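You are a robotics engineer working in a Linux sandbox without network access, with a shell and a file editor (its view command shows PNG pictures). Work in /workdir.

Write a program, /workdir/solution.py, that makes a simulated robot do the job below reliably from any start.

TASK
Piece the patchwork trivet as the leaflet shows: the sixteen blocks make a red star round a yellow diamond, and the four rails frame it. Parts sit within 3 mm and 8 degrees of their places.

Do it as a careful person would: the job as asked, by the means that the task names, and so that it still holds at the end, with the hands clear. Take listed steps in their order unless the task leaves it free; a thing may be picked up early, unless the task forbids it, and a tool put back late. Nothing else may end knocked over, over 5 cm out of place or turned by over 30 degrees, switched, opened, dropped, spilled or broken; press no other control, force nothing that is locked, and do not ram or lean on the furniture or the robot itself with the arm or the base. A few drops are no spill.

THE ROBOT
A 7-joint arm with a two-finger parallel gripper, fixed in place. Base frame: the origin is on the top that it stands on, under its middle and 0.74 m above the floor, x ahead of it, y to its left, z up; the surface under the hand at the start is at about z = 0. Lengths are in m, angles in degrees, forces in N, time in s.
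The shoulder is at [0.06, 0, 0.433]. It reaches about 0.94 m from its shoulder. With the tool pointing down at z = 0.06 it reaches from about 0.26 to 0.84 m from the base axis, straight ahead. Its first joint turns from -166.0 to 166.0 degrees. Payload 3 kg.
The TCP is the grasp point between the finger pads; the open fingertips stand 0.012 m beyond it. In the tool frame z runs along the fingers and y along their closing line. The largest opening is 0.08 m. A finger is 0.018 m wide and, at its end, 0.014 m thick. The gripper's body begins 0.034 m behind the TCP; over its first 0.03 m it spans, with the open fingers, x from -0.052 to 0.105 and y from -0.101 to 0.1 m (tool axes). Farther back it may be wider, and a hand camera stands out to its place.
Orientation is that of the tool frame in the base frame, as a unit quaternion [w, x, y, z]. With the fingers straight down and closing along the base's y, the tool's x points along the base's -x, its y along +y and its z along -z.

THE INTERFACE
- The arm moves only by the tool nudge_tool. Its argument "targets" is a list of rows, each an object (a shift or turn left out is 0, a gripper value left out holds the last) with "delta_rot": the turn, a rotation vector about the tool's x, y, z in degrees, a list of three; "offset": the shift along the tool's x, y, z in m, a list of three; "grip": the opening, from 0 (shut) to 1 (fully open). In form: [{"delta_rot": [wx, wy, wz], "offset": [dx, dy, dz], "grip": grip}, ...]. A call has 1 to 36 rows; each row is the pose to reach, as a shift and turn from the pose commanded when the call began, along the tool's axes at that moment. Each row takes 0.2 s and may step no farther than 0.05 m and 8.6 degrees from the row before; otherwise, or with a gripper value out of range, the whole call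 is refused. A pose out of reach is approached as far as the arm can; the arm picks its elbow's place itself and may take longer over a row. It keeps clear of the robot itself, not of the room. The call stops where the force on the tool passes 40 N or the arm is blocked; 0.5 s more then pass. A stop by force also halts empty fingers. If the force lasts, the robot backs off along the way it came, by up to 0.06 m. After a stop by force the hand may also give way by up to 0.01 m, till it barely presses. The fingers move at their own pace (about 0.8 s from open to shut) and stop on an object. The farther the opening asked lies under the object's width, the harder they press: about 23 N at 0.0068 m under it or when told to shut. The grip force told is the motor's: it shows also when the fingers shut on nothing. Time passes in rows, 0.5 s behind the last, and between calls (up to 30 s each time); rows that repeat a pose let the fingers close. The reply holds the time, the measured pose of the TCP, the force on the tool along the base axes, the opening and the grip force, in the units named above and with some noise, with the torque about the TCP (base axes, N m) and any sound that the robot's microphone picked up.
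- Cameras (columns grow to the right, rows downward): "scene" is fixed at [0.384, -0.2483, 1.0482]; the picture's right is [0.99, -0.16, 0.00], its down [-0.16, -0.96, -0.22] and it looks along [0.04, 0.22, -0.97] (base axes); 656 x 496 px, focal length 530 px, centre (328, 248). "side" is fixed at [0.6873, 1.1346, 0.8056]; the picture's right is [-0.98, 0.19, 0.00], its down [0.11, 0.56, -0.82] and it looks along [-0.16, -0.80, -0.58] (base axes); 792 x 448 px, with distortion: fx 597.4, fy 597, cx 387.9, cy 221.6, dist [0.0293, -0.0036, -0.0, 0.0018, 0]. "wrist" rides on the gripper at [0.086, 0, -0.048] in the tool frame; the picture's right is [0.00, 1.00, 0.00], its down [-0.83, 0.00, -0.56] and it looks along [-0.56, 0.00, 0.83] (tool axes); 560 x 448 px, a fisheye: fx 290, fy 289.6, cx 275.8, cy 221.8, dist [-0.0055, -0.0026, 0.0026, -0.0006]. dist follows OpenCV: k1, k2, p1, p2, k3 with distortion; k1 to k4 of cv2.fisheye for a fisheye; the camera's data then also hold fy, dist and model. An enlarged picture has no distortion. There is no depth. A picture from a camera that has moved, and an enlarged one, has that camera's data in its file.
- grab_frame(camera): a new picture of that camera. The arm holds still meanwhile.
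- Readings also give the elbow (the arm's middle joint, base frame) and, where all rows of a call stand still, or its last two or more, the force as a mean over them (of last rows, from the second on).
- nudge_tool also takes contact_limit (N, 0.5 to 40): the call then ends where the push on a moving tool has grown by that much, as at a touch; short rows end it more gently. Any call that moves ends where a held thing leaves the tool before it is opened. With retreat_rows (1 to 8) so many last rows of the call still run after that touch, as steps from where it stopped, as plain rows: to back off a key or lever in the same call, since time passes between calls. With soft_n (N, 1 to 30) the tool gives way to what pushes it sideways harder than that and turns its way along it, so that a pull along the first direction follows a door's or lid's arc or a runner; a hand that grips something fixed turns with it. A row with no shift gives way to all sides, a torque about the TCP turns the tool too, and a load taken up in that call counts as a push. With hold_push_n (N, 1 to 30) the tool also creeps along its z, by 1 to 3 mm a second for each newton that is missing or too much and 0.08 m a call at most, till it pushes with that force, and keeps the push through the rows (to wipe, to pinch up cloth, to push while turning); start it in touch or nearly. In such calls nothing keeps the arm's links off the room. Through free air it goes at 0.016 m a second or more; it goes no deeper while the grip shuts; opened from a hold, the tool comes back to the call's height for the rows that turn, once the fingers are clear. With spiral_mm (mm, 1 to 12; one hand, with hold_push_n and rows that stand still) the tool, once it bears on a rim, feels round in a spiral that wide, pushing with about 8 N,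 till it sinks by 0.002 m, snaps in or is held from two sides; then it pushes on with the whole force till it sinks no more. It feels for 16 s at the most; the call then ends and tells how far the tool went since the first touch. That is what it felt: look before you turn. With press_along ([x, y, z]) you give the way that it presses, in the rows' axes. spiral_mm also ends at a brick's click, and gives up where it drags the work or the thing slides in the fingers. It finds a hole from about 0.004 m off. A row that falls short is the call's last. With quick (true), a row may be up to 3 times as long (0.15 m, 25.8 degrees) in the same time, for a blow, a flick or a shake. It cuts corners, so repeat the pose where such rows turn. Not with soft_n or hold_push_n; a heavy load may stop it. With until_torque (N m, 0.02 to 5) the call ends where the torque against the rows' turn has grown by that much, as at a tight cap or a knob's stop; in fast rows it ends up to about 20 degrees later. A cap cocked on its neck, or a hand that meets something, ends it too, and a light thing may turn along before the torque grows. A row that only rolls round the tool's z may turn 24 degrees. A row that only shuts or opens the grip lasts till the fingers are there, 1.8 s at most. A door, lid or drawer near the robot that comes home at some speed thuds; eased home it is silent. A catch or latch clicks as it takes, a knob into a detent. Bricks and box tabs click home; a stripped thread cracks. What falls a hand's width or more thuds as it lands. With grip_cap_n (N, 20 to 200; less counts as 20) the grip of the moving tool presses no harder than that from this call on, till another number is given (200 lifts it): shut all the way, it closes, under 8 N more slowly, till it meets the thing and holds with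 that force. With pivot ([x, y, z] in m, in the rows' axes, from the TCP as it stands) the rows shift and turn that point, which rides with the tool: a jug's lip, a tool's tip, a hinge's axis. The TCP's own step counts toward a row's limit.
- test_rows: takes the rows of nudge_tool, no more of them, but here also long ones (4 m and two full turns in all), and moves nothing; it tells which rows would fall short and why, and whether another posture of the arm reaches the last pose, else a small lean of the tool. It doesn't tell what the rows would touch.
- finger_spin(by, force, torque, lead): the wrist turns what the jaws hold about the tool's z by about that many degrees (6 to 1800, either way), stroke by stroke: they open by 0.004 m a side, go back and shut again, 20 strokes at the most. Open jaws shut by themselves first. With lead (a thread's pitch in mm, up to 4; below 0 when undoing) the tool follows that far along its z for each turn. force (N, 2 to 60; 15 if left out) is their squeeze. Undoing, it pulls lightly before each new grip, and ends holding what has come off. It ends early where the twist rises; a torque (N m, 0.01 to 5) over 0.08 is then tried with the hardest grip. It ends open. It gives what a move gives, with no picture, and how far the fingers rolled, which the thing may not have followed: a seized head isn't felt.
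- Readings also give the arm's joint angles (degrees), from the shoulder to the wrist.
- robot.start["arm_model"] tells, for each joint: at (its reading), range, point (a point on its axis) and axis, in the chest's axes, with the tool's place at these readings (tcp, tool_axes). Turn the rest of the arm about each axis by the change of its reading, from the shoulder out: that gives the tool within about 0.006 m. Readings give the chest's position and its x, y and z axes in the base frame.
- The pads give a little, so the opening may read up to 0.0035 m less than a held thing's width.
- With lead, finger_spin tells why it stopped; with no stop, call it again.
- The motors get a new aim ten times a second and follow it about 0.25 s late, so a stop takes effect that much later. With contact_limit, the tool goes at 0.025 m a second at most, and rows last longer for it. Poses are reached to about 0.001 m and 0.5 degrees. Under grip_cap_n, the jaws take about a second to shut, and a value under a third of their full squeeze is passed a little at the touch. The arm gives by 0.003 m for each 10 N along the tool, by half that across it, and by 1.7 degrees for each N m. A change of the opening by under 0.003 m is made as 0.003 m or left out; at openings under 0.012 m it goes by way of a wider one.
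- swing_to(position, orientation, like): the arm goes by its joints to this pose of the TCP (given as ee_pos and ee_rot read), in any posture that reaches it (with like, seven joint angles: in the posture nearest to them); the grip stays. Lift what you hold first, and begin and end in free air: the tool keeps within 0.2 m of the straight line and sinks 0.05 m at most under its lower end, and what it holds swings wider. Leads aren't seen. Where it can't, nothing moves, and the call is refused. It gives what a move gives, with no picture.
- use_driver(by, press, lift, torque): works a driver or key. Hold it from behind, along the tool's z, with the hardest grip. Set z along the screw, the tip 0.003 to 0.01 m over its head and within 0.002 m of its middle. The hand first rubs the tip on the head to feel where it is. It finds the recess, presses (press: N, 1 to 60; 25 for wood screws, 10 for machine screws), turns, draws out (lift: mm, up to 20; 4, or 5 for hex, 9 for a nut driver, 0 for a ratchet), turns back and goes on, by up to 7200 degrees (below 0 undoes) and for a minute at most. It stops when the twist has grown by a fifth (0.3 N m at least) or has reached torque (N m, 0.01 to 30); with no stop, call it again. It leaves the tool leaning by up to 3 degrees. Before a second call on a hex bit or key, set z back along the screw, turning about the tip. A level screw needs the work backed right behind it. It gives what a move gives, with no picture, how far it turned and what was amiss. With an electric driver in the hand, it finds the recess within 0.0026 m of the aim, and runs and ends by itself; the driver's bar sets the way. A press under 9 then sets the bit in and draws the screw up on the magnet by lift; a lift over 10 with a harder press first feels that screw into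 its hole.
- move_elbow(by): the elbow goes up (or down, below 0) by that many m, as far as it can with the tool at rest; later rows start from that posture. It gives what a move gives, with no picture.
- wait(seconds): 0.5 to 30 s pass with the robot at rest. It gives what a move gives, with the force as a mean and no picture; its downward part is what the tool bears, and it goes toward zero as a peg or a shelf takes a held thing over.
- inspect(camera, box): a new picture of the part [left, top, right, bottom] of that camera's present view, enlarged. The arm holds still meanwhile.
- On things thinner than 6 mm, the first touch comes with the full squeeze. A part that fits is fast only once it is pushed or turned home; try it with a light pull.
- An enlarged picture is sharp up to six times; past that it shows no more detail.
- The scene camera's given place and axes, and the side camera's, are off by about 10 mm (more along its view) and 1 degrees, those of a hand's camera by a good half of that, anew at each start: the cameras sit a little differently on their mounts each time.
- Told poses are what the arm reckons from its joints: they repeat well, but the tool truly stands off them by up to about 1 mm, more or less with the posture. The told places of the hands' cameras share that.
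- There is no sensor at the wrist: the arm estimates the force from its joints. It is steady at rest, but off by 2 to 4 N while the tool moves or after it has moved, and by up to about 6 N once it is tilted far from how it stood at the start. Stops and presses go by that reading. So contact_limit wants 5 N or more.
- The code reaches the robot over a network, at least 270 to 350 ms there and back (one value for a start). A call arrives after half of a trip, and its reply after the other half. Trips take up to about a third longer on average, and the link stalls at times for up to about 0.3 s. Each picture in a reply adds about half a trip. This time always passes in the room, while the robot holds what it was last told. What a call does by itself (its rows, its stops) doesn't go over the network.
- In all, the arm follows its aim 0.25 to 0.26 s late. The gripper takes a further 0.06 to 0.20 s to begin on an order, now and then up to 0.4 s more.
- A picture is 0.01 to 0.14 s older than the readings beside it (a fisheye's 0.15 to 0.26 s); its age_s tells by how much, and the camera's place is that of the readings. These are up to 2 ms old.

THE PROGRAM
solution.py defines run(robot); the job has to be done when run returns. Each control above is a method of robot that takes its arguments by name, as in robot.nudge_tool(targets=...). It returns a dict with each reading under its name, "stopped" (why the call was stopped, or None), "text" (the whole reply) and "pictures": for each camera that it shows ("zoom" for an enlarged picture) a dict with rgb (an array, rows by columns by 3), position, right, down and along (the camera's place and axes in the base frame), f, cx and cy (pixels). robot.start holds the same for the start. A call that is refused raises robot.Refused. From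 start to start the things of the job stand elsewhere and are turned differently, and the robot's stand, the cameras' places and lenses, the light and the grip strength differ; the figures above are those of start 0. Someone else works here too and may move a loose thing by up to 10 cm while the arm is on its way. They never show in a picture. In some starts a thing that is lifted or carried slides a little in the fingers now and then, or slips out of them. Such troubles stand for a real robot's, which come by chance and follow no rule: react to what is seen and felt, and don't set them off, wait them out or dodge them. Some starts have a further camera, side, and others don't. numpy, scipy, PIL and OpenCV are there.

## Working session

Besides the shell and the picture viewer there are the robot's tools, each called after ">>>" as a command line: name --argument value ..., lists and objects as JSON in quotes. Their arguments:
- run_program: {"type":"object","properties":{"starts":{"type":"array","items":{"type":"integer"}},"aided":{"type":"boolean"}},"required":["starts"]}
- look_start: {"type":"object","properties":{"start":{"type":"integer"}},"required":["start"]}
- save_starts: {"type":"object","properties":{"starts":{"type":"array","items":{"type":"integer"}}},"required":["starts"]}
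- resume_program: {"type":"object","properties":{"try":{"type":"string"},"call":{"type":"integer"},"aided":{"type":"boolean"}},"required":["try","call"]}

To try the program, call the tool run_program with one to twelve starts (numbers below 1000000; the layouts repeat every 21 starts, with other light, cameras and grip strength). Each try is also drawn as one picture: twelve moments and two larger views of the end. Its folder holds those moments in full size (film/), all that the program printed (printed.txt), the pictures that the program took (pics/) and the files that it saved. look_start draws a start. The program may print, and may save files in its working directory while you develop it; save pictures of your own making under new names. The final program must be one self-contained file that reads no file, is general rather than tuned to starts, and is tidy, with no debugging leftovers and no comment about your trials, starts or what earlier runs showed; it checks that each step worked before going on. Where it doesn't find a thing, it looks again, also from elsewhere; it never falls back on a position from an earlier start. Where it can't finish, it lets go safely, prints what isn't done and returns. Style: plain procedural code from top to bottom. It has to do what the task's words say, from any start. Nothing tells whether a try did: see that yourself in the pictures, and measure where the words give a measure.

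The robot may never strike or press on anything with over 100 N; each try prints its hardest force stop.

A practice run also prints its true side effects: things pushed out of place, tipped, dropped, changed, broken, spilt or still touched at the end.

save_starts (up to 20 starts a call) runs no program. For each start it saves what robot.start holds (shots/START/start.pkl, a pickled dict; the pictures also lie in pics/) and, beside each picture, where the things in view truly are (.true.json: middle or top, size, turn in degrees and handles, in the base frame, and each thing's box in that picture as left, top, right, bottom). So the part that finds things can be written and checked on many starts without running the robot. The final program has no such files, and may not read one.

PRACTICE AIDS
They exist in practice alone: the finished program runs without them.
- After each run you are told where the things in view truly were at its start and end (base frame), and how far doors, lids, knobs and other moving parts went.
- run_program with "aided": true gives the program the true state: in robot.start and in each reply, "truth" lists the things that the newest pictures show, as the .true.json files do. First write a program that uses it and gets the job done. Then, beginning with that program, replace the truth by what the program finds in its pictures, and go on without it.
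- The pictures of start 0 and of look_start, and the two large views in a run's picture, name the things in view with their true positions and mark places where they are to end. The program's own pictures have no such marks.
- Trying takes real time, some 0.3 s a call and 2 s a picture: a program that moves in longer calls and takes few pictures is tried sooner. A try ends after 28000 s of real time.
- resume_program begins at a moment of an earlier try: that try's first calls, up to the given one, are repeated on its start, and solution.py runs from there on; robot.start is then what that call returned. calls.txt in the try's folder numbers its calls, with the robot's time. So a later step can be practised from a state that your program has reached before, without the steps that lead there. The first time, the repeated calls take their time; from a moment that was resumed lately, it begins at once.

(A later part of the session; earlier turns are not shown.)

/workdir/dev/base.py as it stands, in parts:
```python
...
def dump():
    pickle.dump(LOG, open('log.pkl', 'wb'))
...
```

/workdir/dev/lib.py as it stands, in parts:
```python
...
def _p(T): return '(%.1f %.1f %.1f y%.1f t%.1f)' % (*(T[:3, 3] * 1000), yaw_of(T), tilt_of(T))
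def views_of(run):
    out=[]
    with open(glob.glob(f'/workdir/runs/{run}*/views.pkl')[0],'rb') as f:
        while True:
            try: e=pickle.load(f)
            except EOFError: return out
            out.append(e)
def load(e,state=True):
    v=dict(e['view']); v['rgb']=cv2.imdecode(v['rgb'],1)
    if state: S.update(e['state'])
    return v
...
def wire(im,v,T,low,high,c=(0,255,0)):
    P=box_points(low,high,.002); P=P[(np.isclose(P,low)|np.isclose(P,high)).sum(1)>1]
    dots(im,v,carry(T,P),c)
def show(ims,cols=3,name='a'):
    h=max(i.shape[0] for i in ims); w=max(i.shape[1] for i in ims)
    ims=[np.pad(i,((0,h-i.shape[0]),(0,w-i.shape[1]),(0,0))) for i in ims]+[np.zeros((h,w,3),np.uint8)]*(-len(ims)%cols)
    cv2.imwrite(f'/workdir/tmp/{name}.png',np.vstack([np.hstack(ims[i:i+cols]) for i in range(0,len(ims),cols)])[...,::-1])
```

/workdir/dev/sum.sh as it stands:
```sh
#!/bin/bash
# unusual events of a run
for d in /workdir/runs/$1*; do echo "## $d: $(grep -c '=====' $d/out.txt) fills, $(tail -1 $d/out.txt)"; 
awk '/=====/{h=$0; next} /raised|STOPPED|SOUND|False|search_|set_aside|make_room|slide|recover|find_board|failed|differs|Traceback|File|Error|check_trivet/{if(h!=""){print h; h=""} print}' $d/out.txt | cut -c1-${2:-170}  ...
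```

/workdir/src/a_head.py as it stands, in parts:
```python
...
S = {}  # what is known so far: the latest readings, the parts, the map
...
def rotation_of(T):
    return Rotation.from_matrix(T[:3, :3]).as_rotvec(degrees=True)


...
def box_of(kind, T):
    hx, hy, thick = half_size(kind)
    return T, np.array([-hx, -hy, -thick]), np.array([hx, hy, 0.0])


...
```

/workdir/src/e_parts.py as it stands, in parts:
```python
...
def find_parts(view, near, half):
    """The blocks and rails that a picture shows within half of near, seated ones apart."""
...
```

View /workdir/runs/016_start0/film.png

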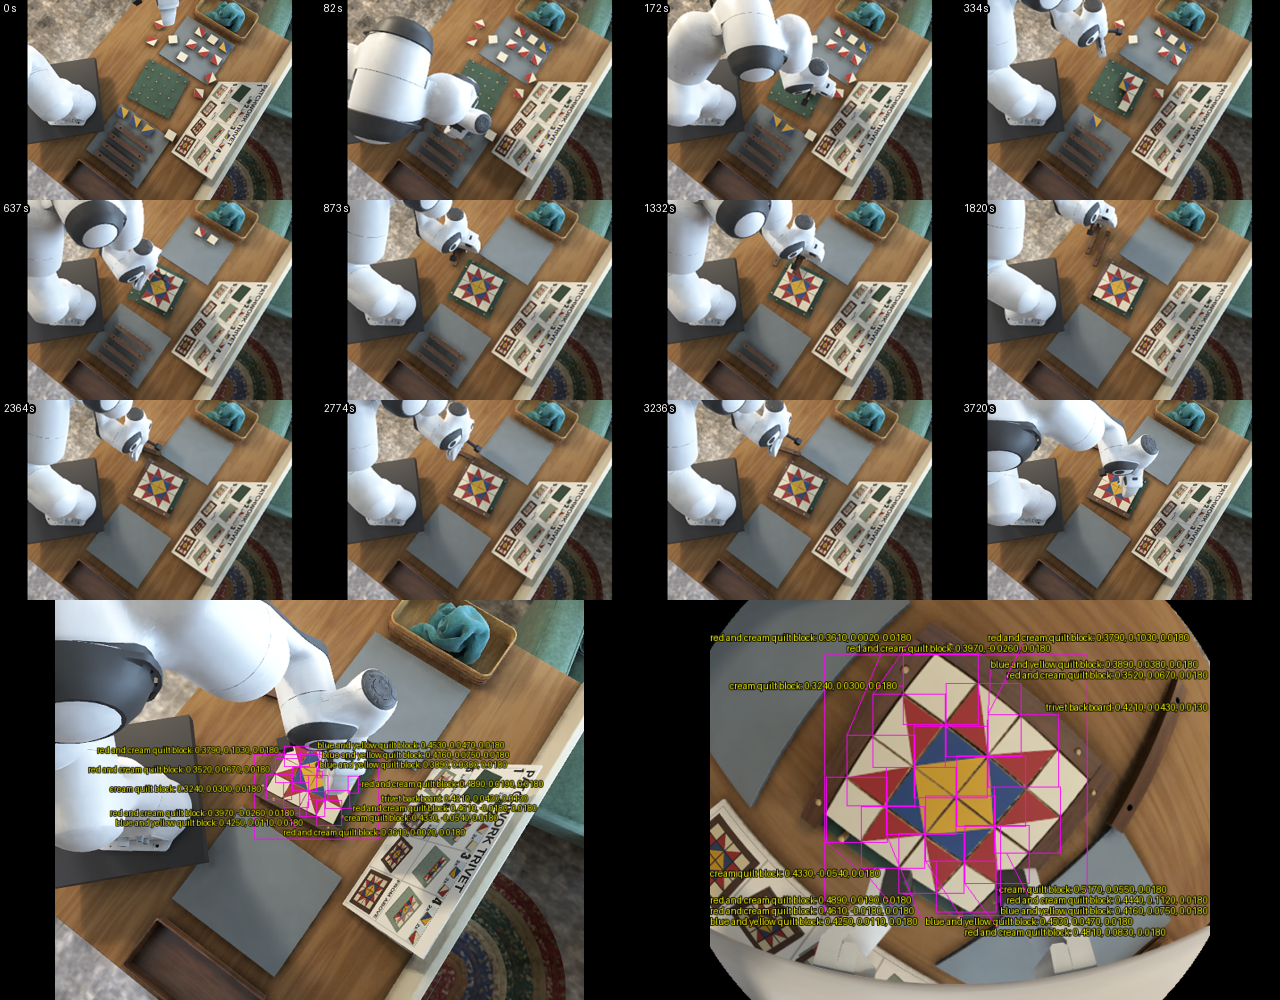

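```bash
cd /workdir && dev/sum.sh 016_start7 170 75; cat dev/lib.py
```

```text
## /workdir/runs/016_start7: 23 fills, 3154| 2679 END
  82|   68 fill ('=========', 0, 'cream')
 110|   97 set_aside (234.0 -64.6 65.8 y177.2 t50.0)
 122|  109 set_aside -> ('(343.8 171.2 75.5 y-134.8 t50.0)', 'blue', '(341.1 168.9 14.7 y-89.9 t0.0)')
 189|  178 fill ('=========', 2, 'red')
 206|  198 STOPPED the held thing left the tool; the commanded pose is now the measured one (472.5 -79.9 74.1 y-108.4 t0.1) [0.1, -0.2, -0.2]
 206|  198 swing raised RuntimeError('the held thing left the tool; the commanded pose is now the measured one')
 206|  198 travel failed the held thing left the tool; the commanded pose is now the measured one (451.2 -119.5 68.4 y-42.5 t0.0) [ -17.   32.    0.  148.    0.    0. -15
 206|  198 lower_onto_seat raised RuntimeError('the held thing left the tool; the commanded pose is now the measured one')
 206|  198 recover (472.5 -79.9 74.1 y-108.4 t0.1)
 207|  199 search_near (('red',), array([472.5, -79.9,  74.1]))
 211|  202 search_near -> ('v28', ['red(482.6 -74.5 39.9 y80.9 t0.7)'])
 232|  222 set_aside (481.8 -75.1 97.4 y170.4 t0.2)
 244|  233 set_aside -> ('(416.4 269.0 72.6 y-179.9 t0.3)', 'red', '(415.7 269.0 14.5 y90.1 t0.0)')
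 262|  253 STOPPED the held thing left the tool; the commanded pose is now the measured one (452.8 -118.1 69.3 y-132.4 t0.3) [-0.9, -0.1, 1.4]
 262|  253 swing raised RuntimeError('the held thing left the tool; the commanded pose is now the measured one')
 262|  253 travel failed the held thing left the tool; the commanded pose is now the measured one (451.3 -119.0 68.8 y-132.5 t0.0) [-17.  32.   0. 148.   0.   0. -64.]
 262|  253 lower_onto_seat raised RuntimeError('the held thing left the tool; the commanded pose is now the measured one')
 262|  253 recover (452.8 -118.1 69.3 y-132.4 t0.3)
 263|  254 search_near (('red',), array([ 452.9, -117.8,   69.2]))
 266|  256 search_near -> ('v31', ['red(444.4 -131.7 38.1 y146.0 t11.8)'])
 284|  275 set_aside (451.7 -136.6 88.4 y145.4 t11.8)
 298|  289 set_aside -> ('(296.1 -402.4 72.6 y-150.1 t0.1)', 'red', '(291.3 -406.8 14.8 y-150.1 t0.0)')
 597|  574 fill ('=========', 10, 'blue')
 623|  600 posture differs [ -10.   29.    0.  161.    0.  -10. -147.] [  -7.   30.   -9.  160.  -28.  -10. -125.]
 844|  794 fill ('=========', 16, 'rail')
 844|  794 make_room inf
 846|  794 slide_board [-12.8  41.6   0. ]
 915|  813 find_board_again 
 922|  817 find_board_again -> (415.6 -49.1 11.9 y-132.4 t0.0)
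 922|  817 make_room -> (415.6 -49.1 11.9 y-132.4 t0.0)
 922|  817 fetch raised RuntimeError('the hand has no room at the seat')
 922|  817 recover (420.7 -40.0 150.2 y-120.0 t19.8)
 923|  819 make_room inf
 924|  819 slide_board [-12.1  34.5   0. ]
 932|  827 STOPPED stopped in row 6: the force on the tool passed its limit at 40 N (the readings are from after the stop); the commanded pose is now the measured one (41
 945|  829 STOPPED stopped in row 5: the force on the tool passed its limit at 81 N (the readings are from after the stop); the commanded pose is now the measured one (41
 949|  830 find_board_again 
 955|  835 find_board_again -> (415.6 -48.5 11.9 y-132.7 t0.0)
 955|  835 make_room -> (415.6 -48.5 11.9 y-132.7 t0.0)
 955|  835 fetch raised RuntimeError('the hand has no room at the seat')
 955|  835 recover (420.1 -39.2 150.8 y-120.1 t20.1)
 956|  837 fetch raised RuntimeError('the hand has no room at the seat')
 956|  837 recover (420.3 -39.5 150.9 y-120.0 t20.1)
 957|  838 fetch raised RuntimeError('the hand has no room at the seat')
 957|  838 recover (420.3 -39.5 150.9 y-120.0 t20.1)
 958|  840 fetch raised RuntimeError('the hand has no room at the seat')
 958|  840 recover (420.3 -39.5 150.9 y-120.0 t20.1)
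 959|  841 fetch raised RuntimeError('the hand has no room at the seat')
 959|  841 fill ('=========', 17, 'rail')
 987|  864 held_as_taken -> (False, 'v81', '(0.3 0.2 8.9 r[  -0.3   -0.  -179.8])')
 987|  864 lower_onto_seat -> (False, '(477.1 35.4 67.4 y137.2 t0.3)', '(-0.6 -0.1 32.6 y0.1 t0.4)')
 987|  864 set_aside (477.1 35.4 67.4 y137.2 t0.3)
1003|  877 set_aside -> ('(366.0 226.5 77.8 y-150.0 t0.2)', 'rail', '(365.5 226.2 14.0 y30.2 t0.0)')
1021|  892 held_as_taken -> (False, 'v83', '(-4.8 0.1 6.4 r[   5.2   -0.3 -179.4])')
1021|  892 lower_onto_seat -> (False, '(477.2 35.0 65.7 y137.5 t0.2)', '(4.7 -0.4 33.4 y0.6 t3.4)')
1021|  892 set_aside (477.2 35.0 65.7 y137.5 t0.2)
1038|  904 set_aside -> ('(360.7 248.2 74.6 y-150.4 t3.3)', 'rail', '(365.7 251.4 13.5 y30.1 t0.0)')
1058|  921 held_as_taken -> (False, 'v85', '(1.8 0.2 5.7 r[   4.8   -0.6 -179.6])')
1058|  921 lower_onto_seat -> (False, '(477.8 35.7 66.6 y137.6 t0.2)', '(-1.8 0.6 35.1 y0.6 t3.3)')
1058|  921 set_aside (477.8 35.7 66.6 y137.6 t0.2)
1073|  933 set_aside -> ('(366.6 227.9 74.6 y-150.6 t3.0)', 'rail', '(365.4 227.2 13.9 y29.8 t0.0)')
1093|  949 held_as_taken -> (False, 'v87', '(-0.8 0.2 6.5 r[   5.8   -0.  -179.4])')
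1093|  949 lower_onto_seat -> (False, '(477.2 35.3 67.3 y137.4 t0.3)', '(0.5 -0.1 34.9 y0.6 t3.8)')
1093|  949 set_aside (477.2 35.3 67.3 y137.4 t0.3)
1107|  961 set_aside -> ('(363.7 225.8 75.5 y-150.6 t3.9)', 'rail', '(366.1 226.3 13.7 y30.0 t0.0)')
1127|  977 held_as_taken -> (False, 'v89', '(-0.7 0.2 6.7 r[   5.1   -0.4 -179.4])')
1127|  977 lower_onto_seat -> (False, '(477.0 35.3 67.0 y137.5 t0.2)', '(0.2 -0.3 34.4 y0.7 t3.4)')
1127|  977 set_aside (477.0 35.3 67.0 y137.5 t0.2)
1142|  989 set_aside -> ('(364.0 225.8 75.5 y-150.6 t3.4)', 'rail', '(365.5 226.9 13.7 y30.0 t0.0)')
1162| 1004 held_as_taken -> (False, 'v91', '(-1.2 0.1 7.1 r[   4.9   -0.2 -179.5])')
1162| 1004 lower_onto_seat -> (False, '(477.2 35.2 67.3 y137.5 t0.3)', '(1.0 -0.2 34.3 y0.6 t3.2)')
1162| 1004 set_aside (477.2 35.2 67.3 y137.5 t0.3)
1176| 1016 set_aside -> ('(364.3 225.9 76.2 y-150.7 t3.1)', 'rail', '(364.9 226.7 13.8 y29.7 t0.0)')
1192| 1031 held_as_taken -> (False, 'v93', '(-3.1 0.1 7.5 r[   3.5   -0.5 -179.6])')
1192| 1031 lower_onto_seat -> (False, '(477.5 35.5 67.1 y137.4 t0.4)', '(2.8 0.2 33.7 y0.4 t2.4)')
import pickle,time,sys,json,glob
sys.path.insert(0,'/workdir')
exec(''.join(open(f).read() for f in sorted(glob.glob('/workdir/src/[a-z]_*.py'))))
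np.set_printoptions(precision=1,suppress=True,linewidth=200)
def _p(T): return '(%.1f %.1f %.1f y%.1f t%.1f)' % (*(T[:3, 3] * 1000), yaw_of(T), tilt_of(T))
def views_of(run):
    out=[]
    with open(glob.glob(f'/workdir/runs/{run}*/views.pkl')[0],'rb') as f:
        while True:
            try: e=pickle.load(f)
            except EOFError: return out
            out.append(e)
def load(e,state=True):
    v=dict(e['view']); v['rgb']=cv2.imdecode(v['rgb'],1)
    if state: S.update(e['state'])
    return v
def start(st):
    class R:
        start=pickle.load(open(f'/workdir/shots/{st%21}/start.pkl','rb'))
        Refused=KeyError
    begin(R)
def truth(st):
    T={}
    for f in glob.glob(f'/workdir/shots/{st%21}/pics/*.true.json'):
        for t in json.load(open(f))['things']: T[tuple(t['centre'])]=t
    return list(T.values())
def dots(im,v,P,c=(0,255,0),r=1):
    for u in project(v,P):
        if np.abs(u).max()<5000: cv2.circle(im,(int(round(u[0]*8)),int(round(u[1]*8))),r*6,c,-1,cv2.LINE_AA,3)
def wire(im,v,T,low,high,c=(0,255,0)):
    P=box_points(low,high,.002); P=P[(np.isclose(P,low)|np.isclose(P,high)).sum(1)>1]
    dots(im,v,carry(T,P),c)
def show(ims,cols=3,name='a'):
    h=max(i.shape[0] for i in ims); w=max(i.shape[1] for i in ims)
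    ims=[np.pad(i,((0,h-i.shape[0]),(0,w-i.shape[1]),(0,0))) for i in ims]+[np.zeros((h,w,3),np.uint8)]*(-len(ims)%cols)
    cv2.imwrite(f'/workdir/tmp/{name}.png',np.vstack([np.hstack(ims[i:i+cols]) for i in range(0,len(ims),cols)])[...,::-1])
```

```bash
cd /workdir && cat > dev/t30.py <<'E'
exec(open('/workdir/dev/lib.py').read())
ims=[]
for run,ns in (('016_start0',(76,78,80,40)),('016_start7',(81,83))):
    V=views_of(run)
    for n in ns:
        v=load(V[n]); im=v['rgb'].copy(); h=S['held']
        wire(im,v,*box_of(h['kind'],v['hand']@h['at']))
        print(run,n,im.shape,v['focal'],_p(h['at']), S['mount'][:3,3]*1000, rotation_of(S['mount']))
        ims.append(cv2.resize(im,None,fx=560/im.shape[1],fy=560/im.shape[1]))
show(ims)
E
python dev/t30.py; sed -n '/posture differs \[-41/,/v80/p' runs/016_start0/out.txt | cut -c1-170
```

```text
016_start0 76 (560, 560, 3) [297.6 297.6] (0.0 0.0 5.1 y180.0 t0.0) [ 0.6  4.6 -2.2] [ 0.1 -0.1  0. ]
016_start0 78 (560, 560, 3) [297.6 297.6] (-0.3 0.0 5.1 y180.0 t0.0) [ 0.6  4.6 -2.2] [ 0.1 -0.1  0. ]
016_start0 80 (560, 560, 3) [297.6 297.6] (0.3 0.0 5.0 y180.0 t0.0) [ 0.6  4.6 -2.2] [ 0.1 -0.1  0. ]
016_start0 40 (560, 560, 3) [405.8 405.8] (0.2 0.0 6.6 y90.0 t0.0) [ 0.6  4.6 -2.2] [ 0.1 -0.1  0. ]
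016_start7 81 (560, 560, 3) [221.4 221.4] (-0.7 0.0 5.6 y180.0 t0.0) [-5.2 -1.4  9.5] [-0.1 -0.   0.2]
016_start7 83 (560, 560, 3) [221.4 221.4] (-0.2 0.0 4.3 y180.0 t0.0) [-5.2 -1.4  9.5] [-0.1 -0.   0.2]
 787|  760 posture differs [-41.  31.   0. 160.   0. -11.   3.] [-44.  31.   8. 159.  21. -11. -14.]
 789|  760 look_at_part -> (True, 'v75', '(263.7 -177.1 22.8 y-45.1 t3.3)', '0.10')
 797|  771 close_on -> (True, '(263.7 -177.1 23.0 y-45.1 t3.3)')
 800|  773 pick -> (True, 0.0211, '(309.3 -216.8 66.0 y134.9 t2.9)', '(0.0 0.0 5.1 r[  -0.    0. -180.])')
 803|  776 held_as_taken (0.0 0.0 5.1 r[  -0.    0. -180.])
 805|  776 held_as_taken -> (False, 'v76', '(0.0 0.0 5.1 r[  -0.    0. -180.])')
 805|  776 lower_onto_seat -> (False, '(510.2 -11.2 66.9 y-127.7 t0.2)', '(-0.6 0.1 36.5 y179.8 t0.2)')
 805|  776 set_aside (510.2 -11.2 66.9 y-127.7 t0.2)
 823|  790 set_aside -> ('(370.4 267.0 75.0 y-120.3 t0.2)', 'rail', '(370.5 267.8 14.6 y59.8 t0.0)')
 823|  790 pick ('rail', '(370.5 267.8 14.6 y59.8 t0.0)')
 826|  791 look_at_part -> (True, 'v77', '(368.3 266.2 8.8 y60.1 t1.5)', '0.16')
 834|  801 close_on -> (True, '(366.5 263.0 14.1 y60.1 t0.0)')
 836|  803 pick -> (True, 0.0214, '(367.7 265.9 69.0 y-119.6 t0.1)', '(-0.3 0.0 5.1 r[   0.   -0. -180.])')
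 839|  805 held_as_taken (-0.3 0.0 5.1 r[   0.   -0. -180.])
 840|  805 held_as_taken -> (False, 'v78', '(-4.3 -0.3 4.3 r[  2.7   0.1 179.8])')
 840|  805 lower_onto_seat -> (False, '(509.3 -11.9 66.9 y-127.8 t0.1)', '(-3.8 0.2 37.3 y179.6 t1.8)')
 840|  805 set_aside (509.3 -11.9 66.9 y-127.8 t0.1)
 854|  818 set_aside -> ('(368.4 264.7 74.5 y-119.8 t1.6)', 'rail', '(370.7 268.2 14.4 y60.0 t0.0)')
 855|  818 pick ('rail', '(370.7 268.2 14.4 y60.0 t0.0)')
 857|  820 look_at_part -> (True, 'v79', '(369.3 268.3 9.1 y60.5 t0.6)', '0.16')
 865|  829 close_on -> (True, '(367.6 265.2 14.1 y60.5 t0.0)')
 867|  831 pick -> (True, 0.0214, '(368.6 268.3 69.2 y-119.8 t0.1)', '(0.3 0.0 5.0 r[   0.    0. -180.])')
 870|  834 held_as_taken (0.3 0.0 5.0 r[   0.    0. -180.])
 872|  834 held_as_taken -> (False, 'v80', '(-4.1 -0.1 5.2 r[ -0.1  -0.2 179.9])')
```

View /workdir/tmp/a.png

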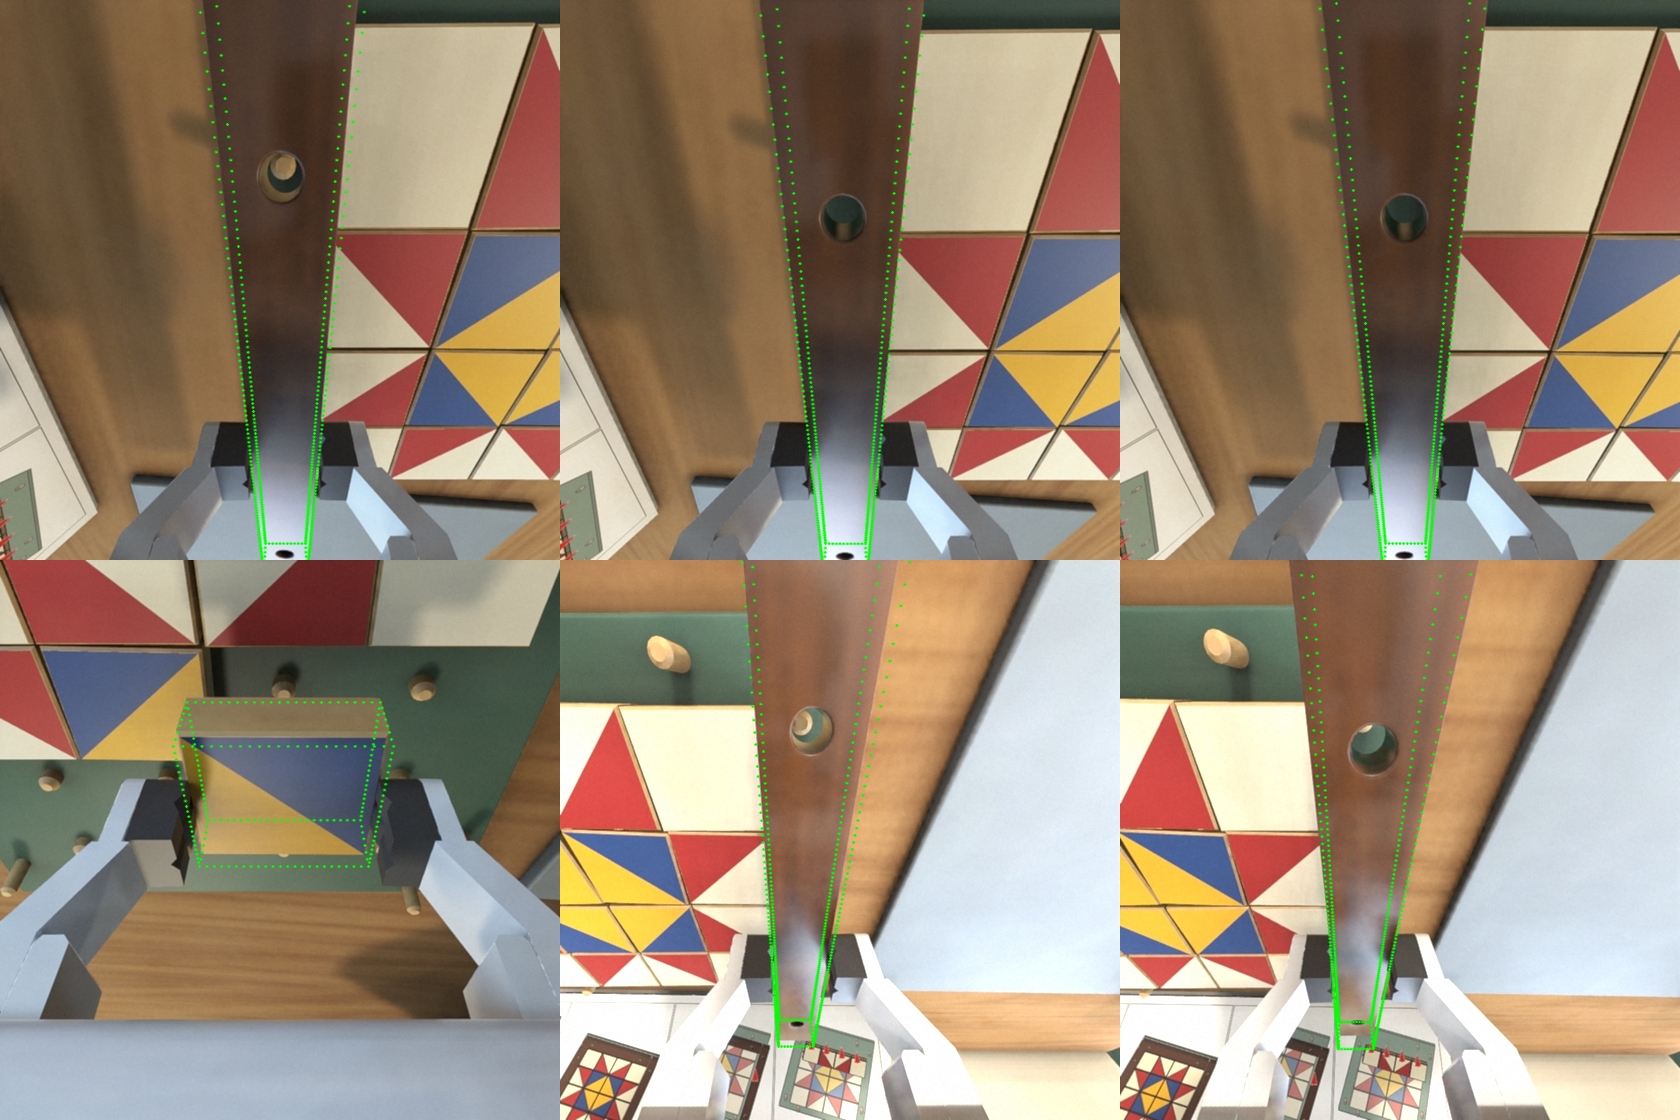

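```bash
cd /workdir && sed -n '/=========., 16/,/=========., 17/p' runs/016_start7/out.txt | head -24 | cut -c1-330; ls runs/016_start7/film | head -20; grep -n "hold_push" runs/016_start7/calls.txt | cut -c1-200
```

```text
 844|  794 fill ('=========', 16, 'rail')
 844|  794 make_room inf
 846|  794 slide_board [-12.8  41.6   0. ]
 860|  806 touch_down -> 25.7
 915|  813 find_board_again 
 922|  817 board_is_there -> (True, 'v77', '(415.6 -49.1 11.9 y-132.4 t0.0)')
 922|  817 find_board_again -> (415.6 -49.1 11.9 y-132.4 t0.0)
 922|  817 make_room -> (415.6 -49.1 11.9 y-132.4 t0.0)
 922|  817 fetch raised RuntimeError('the hand has no room at the seat')
 922|  817 recover (420.7 -40.0 150.2 y-120.0 t19.8)
 923|  819 make_room inf
 924|  819 slide_board [-12.1  34.5   0. ]
 932|  827 STOPPED stopped in row 6: the force on the tool passed its limit at 40 N (the readings are from after the stop); the commanded pose is now the measured one (415.9 -49.7 37.4 y-132.5 t0.1) [-0.7, -0.1, 2.3]
 932|  827 touch_down -> 25.4
 945|  829 STOPPED stopped in row 5: the force on the tool passed its limit at 81 N (the readings are from after the stop); the commanded pose is now the measured one (416.9 -49.7 37.9 y-132.5 t0.3) [-1.9, -0.1, 2.3]
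 949|  830 find_board_again 
 955|  835 board_is_there -> (True, 'v79', '(415.6 -48.5 11.9 y-132.7 t0.0)')
 955|  835 find_board_again -> (415.6 -48.5 11.9 y-132.7 t0.0)
 955|  835 make_room -> (415.6 -48.5 11.9 y-132.7 t0.0)
 955|  835 fetch raised RuntimeError('the hand has no room at the seat')
 955|  835 recover (420.1 -39.2 150.8 y-120.1 t20.1)
 956|  837 fetch raised RuntimeError('the hand has no room at the seat')
 956|  837 recover (420.3 -39.5 150.9 y-120.0 t20.1)
 957|  838 fetch raised RuntimeError('the hand has no room at the seat')
00_0s.png
01_81s.png
02_133s.png
03_263s.png
04_405s.png
05_690s.png
06_855s.png
07_1170s.png
08_1445s.png
09_1975s.png
10_2306s.png
11_2680s.png
```

View /workdir/runs/016_start7/film.png

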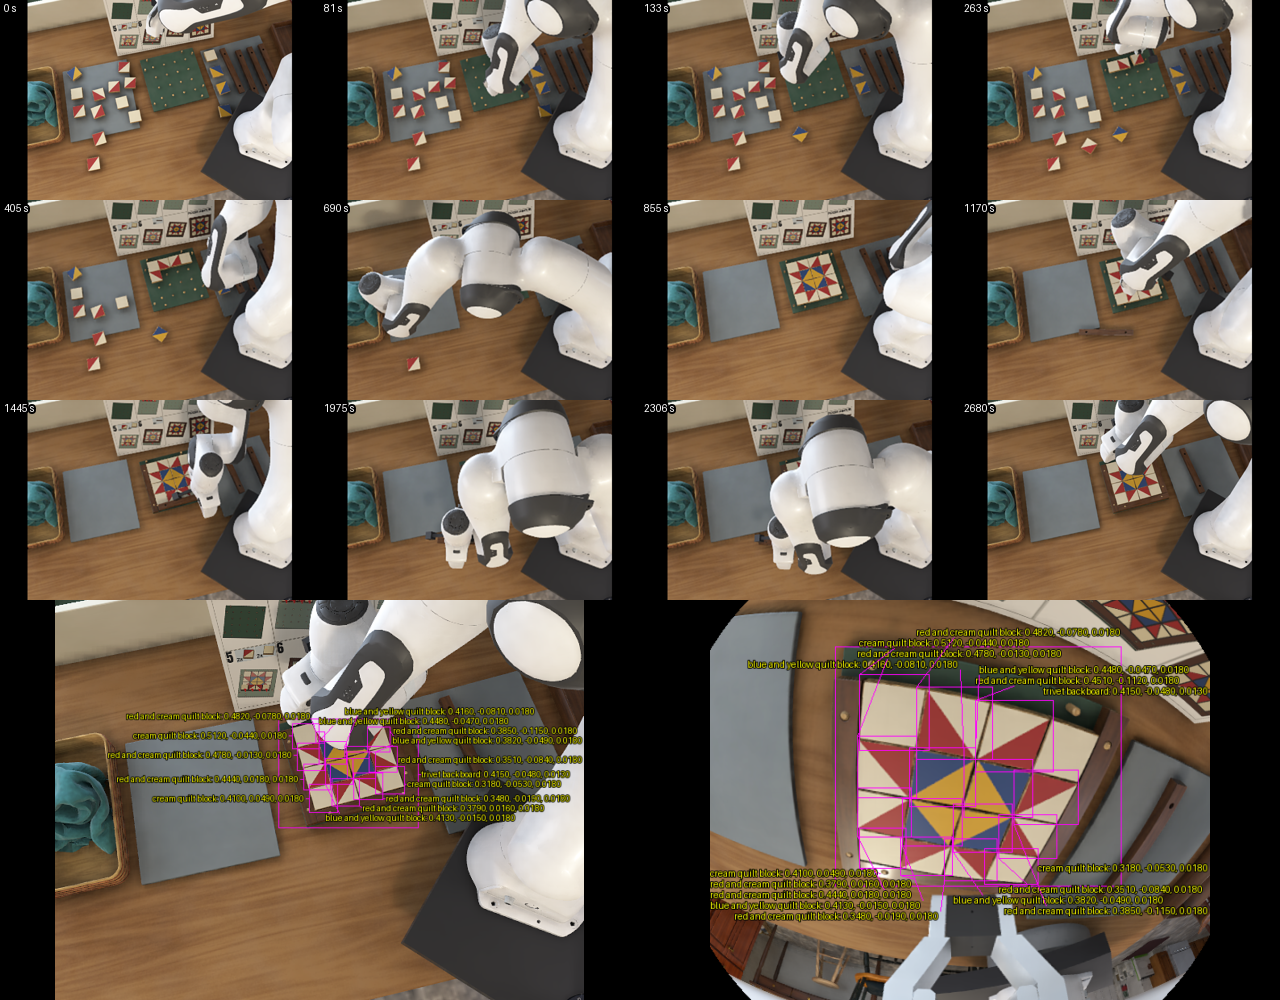

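```bash
cd /workdir && cat > dev/t31.py <<'E'
exec(open('/workdir/dev/lib.py').read())
ims=[]
for run,ns in (('016_start0',(75,77,92,115,109,110)),):
    V=views_of(run)
    S.update(pickle.load(open(glob.glob(f'/workdir/runs/{run}*/S.pkl')[0],'rb')))
    for n in ns:
        v=load(V[n]); im=v['rgb'].copy(); h=S['held']
        if h: wire(im,v,*box_of(h['kind'],v['hand']@h['at']))
        else:
            for p in find_parts(v,V[n]['args'][0],.1):
                if p['kind']=='rail': wire(im,v,*box_of('rail',p['at'])); print(n,_p(p['at']))
        ims.append(cv2.resize(im,None,fx=520/im.shape[1],fy=520/im.shape[1]))
show(ims)
E
python dev/t31.py
```

```text
92 (372.1 268.6 14.0 y-113.1 t4.0)
115 (369.5 268.1 14.0 y-119.5 t7.2)
```

View /workdir/tmp/a.png

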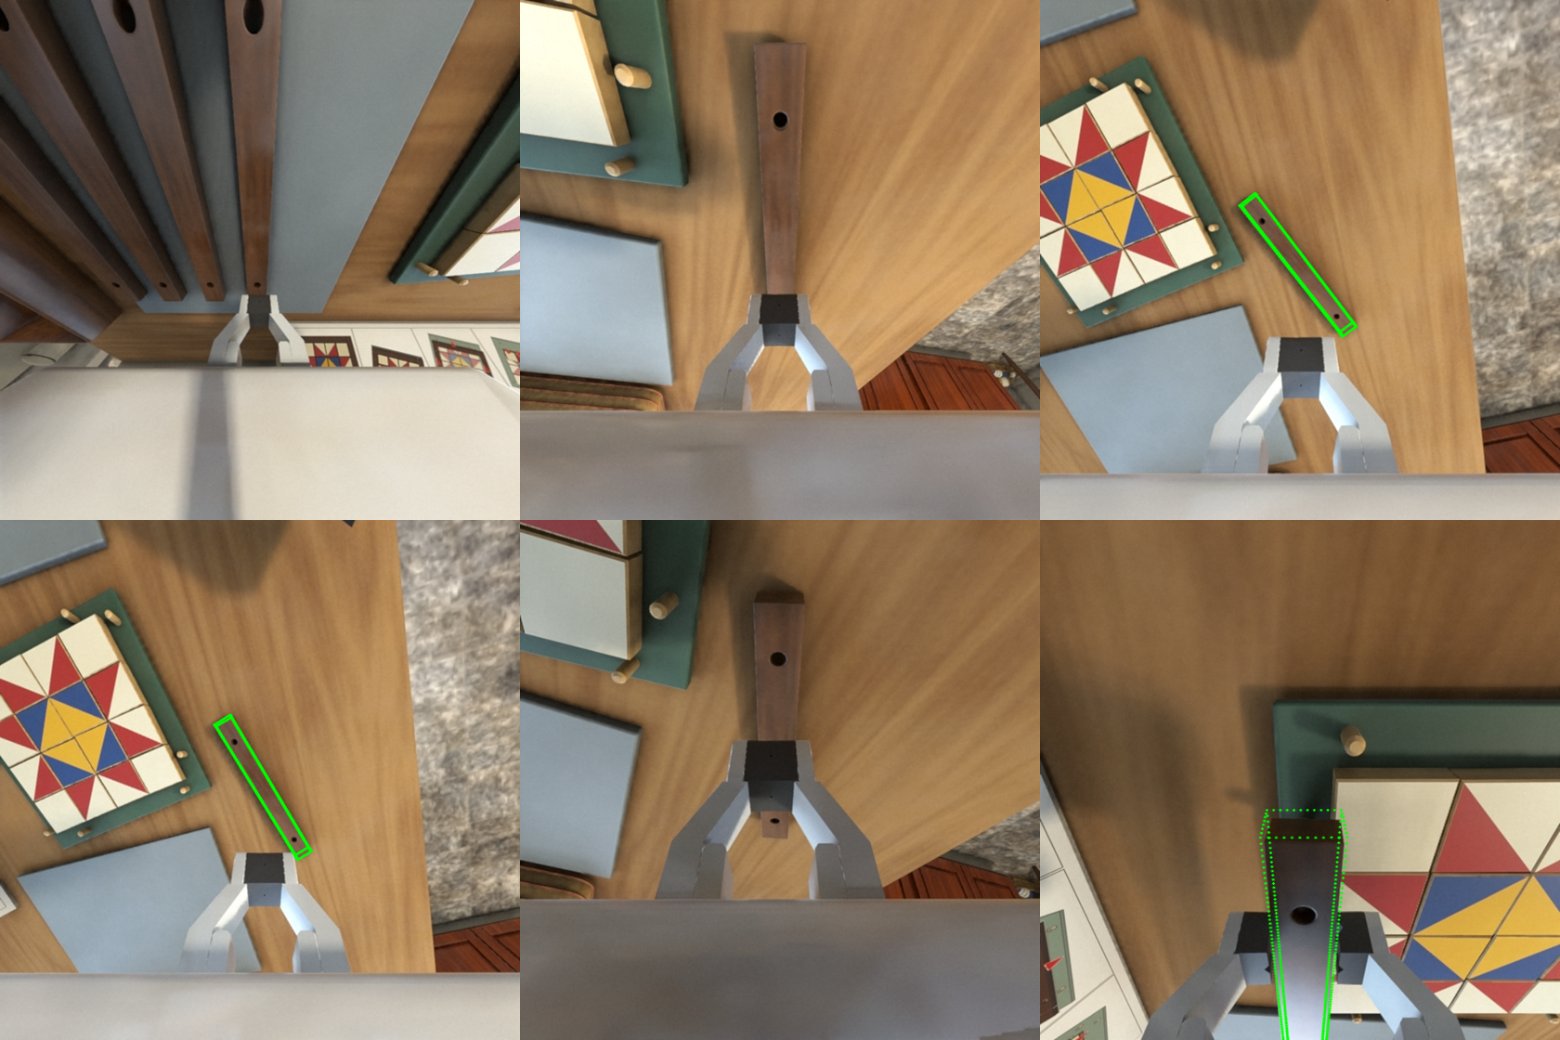

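```bash
cd /workdir && cat > dev/t32.py <<'E'
exec(open('/workdir/dev/lib.py').read())
# collect in-hand rail views
out=[]
for run in ('016_start0','016_start7'):
    V=views_of(run)
    for n,e in enumerate(V):
        if e['by']=='held_as_taken' and e['state']['held']['kind']=='rail': out.append((run,n,e))
pickle.dump(out,open('/workdir/tmp/held_rails.pkl','wb')); print(len(out))
ims=[]
for run,n,e in out:
    if (run[-1],n) in (('7',81),('0',78)):
        v=load(e); im=v['rgb']
        ims.append(cv2.resize(im[120:260,180:380],None,fx=4,fy=4,interpolation=cv2.INTER_CUBIC))
        ims.append(cv2.resize(im[420:560,180:380],None,fx=4,fy=4,interpolation=cv2.INTER_CUBIC))
show(ims,2)
print([(r[-1],n,round(e['state']['held']['at'][0,3]*1000)) for r,n,e in out])
E
python dev/t32.py
```

```text
135
[('0', 76, 0), ('0', 78, 0), ('0', 80, 0), ('0', 82, 0), ('0', 84, -1), ('0', 86, 0), ('0', 88, 0), ('0', 110, -60), ('0', 112, 0), ('0', 114, 0), ('0', 118, 20), ('0', 120, 21), ('0', 122, 0), ('0', 124, 0), ('0', 126, 0), ('0', 128, 0), ('0', 130, -60), ('0', 132, -60), ('0', 134, -60), ('0', 136, -61), ('0', 138, -61), ('0', 142, 60), ('0', 153, 60), ('0', 155, 60), ('0', 157, 59), ('0', 160, 60), ('0', 162, 60), ('0', 165, -60), ('0', 167, -60), ('0', 173, 0), ('0', 175, 0), ('0', 177, 0), ('0', 179, 0), ('0', 181, 0), ('0', 183, 0), ('0', 185, -1), ('0', 187, 0), ('0', 189, 0), ('0', 191, 0), ('0', 193, 0), ('0', 195, 0), ('0', 197, 0), ('0', 199, 0), ('0', 201, 0), ('0', 203, 0), ('0', 205, 0), ('0', 207, 0), ('0', 209, 0), ('0', 211, 0), ('0', 213, 0), ('0', 217, 0), ('0', 221, 0), ('0', 225, 0), ('0', 227, 0), ('0', 229, 0), ('0', 231, 0), ('0', 233, 0), ('0', 235, 0), ('0', 237, 0), ('0', 239, -1), ('0', 241, 0), ('0', 243, 0), ('0', 245, 0), ('0', 247, 0), ('0', 249, 0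), ('0', 251, 1), ('0', 253, 0), ('0', 255, 1), ('0', 257, 0), ('0', 259, 0), ('0', 261, 0), ('0', 263, 0), ('0', 265, 0), ('0', 269, 0), ('0', 271, 0), ('7', 81, -1), ('7', 83, 0), ('7', 85, 0), ('7', 87, 0), ('7', 89, 0), ('7', 91, -1), ('7', 93, 0), ('7', 95, 1), ('7', 97, 0), ('7', 99, 0), ('7', 123, 0), ('7', 125, 0), ('7', 129, 60), ('7', 131, 60), ('7', 133, 60), ('7', 154, 1), ('7', 156, 0), ('7', 158, -1), ('7', 162, 0), ('7', 164, 0), ('7', 166, 0), ('7', 168, -2), ('7', 173, 0), ('7', 175, 0), ('7', 177, 1), ('7', 179, 0), ('7', 181, 0), ('7', 183, -1), ('7', 186, 0), ('7', 190, -20), ('7', 192, 0), ('7', 194, 1), ('7', 197, 0), ('7', 199, 1), ('7', 202, 0), ('7', 204, 1), ('7', 207, 0), ('7', 209, 0), ('7', 211, 1), ('7', 214, 0), ('7', 216, 1), ('7', 219, 0), ('7', 221, 1), ('7', 224, 0), ('7', 226, 1), ('7', 230, 0), ('7', 232, 0), ('7', 234, 0), ('7', 236, 1), ('7', 239, -1), ('7', 241, 0), ('7', 244, 0), ('7', 246, 1), ('7', 249, 0), ('7', 251, 1), ('7', 254, 1), ('7', 256, 1), ('7', 259, 0), ('7', 261, 0), ('7', 263, 1)]
```

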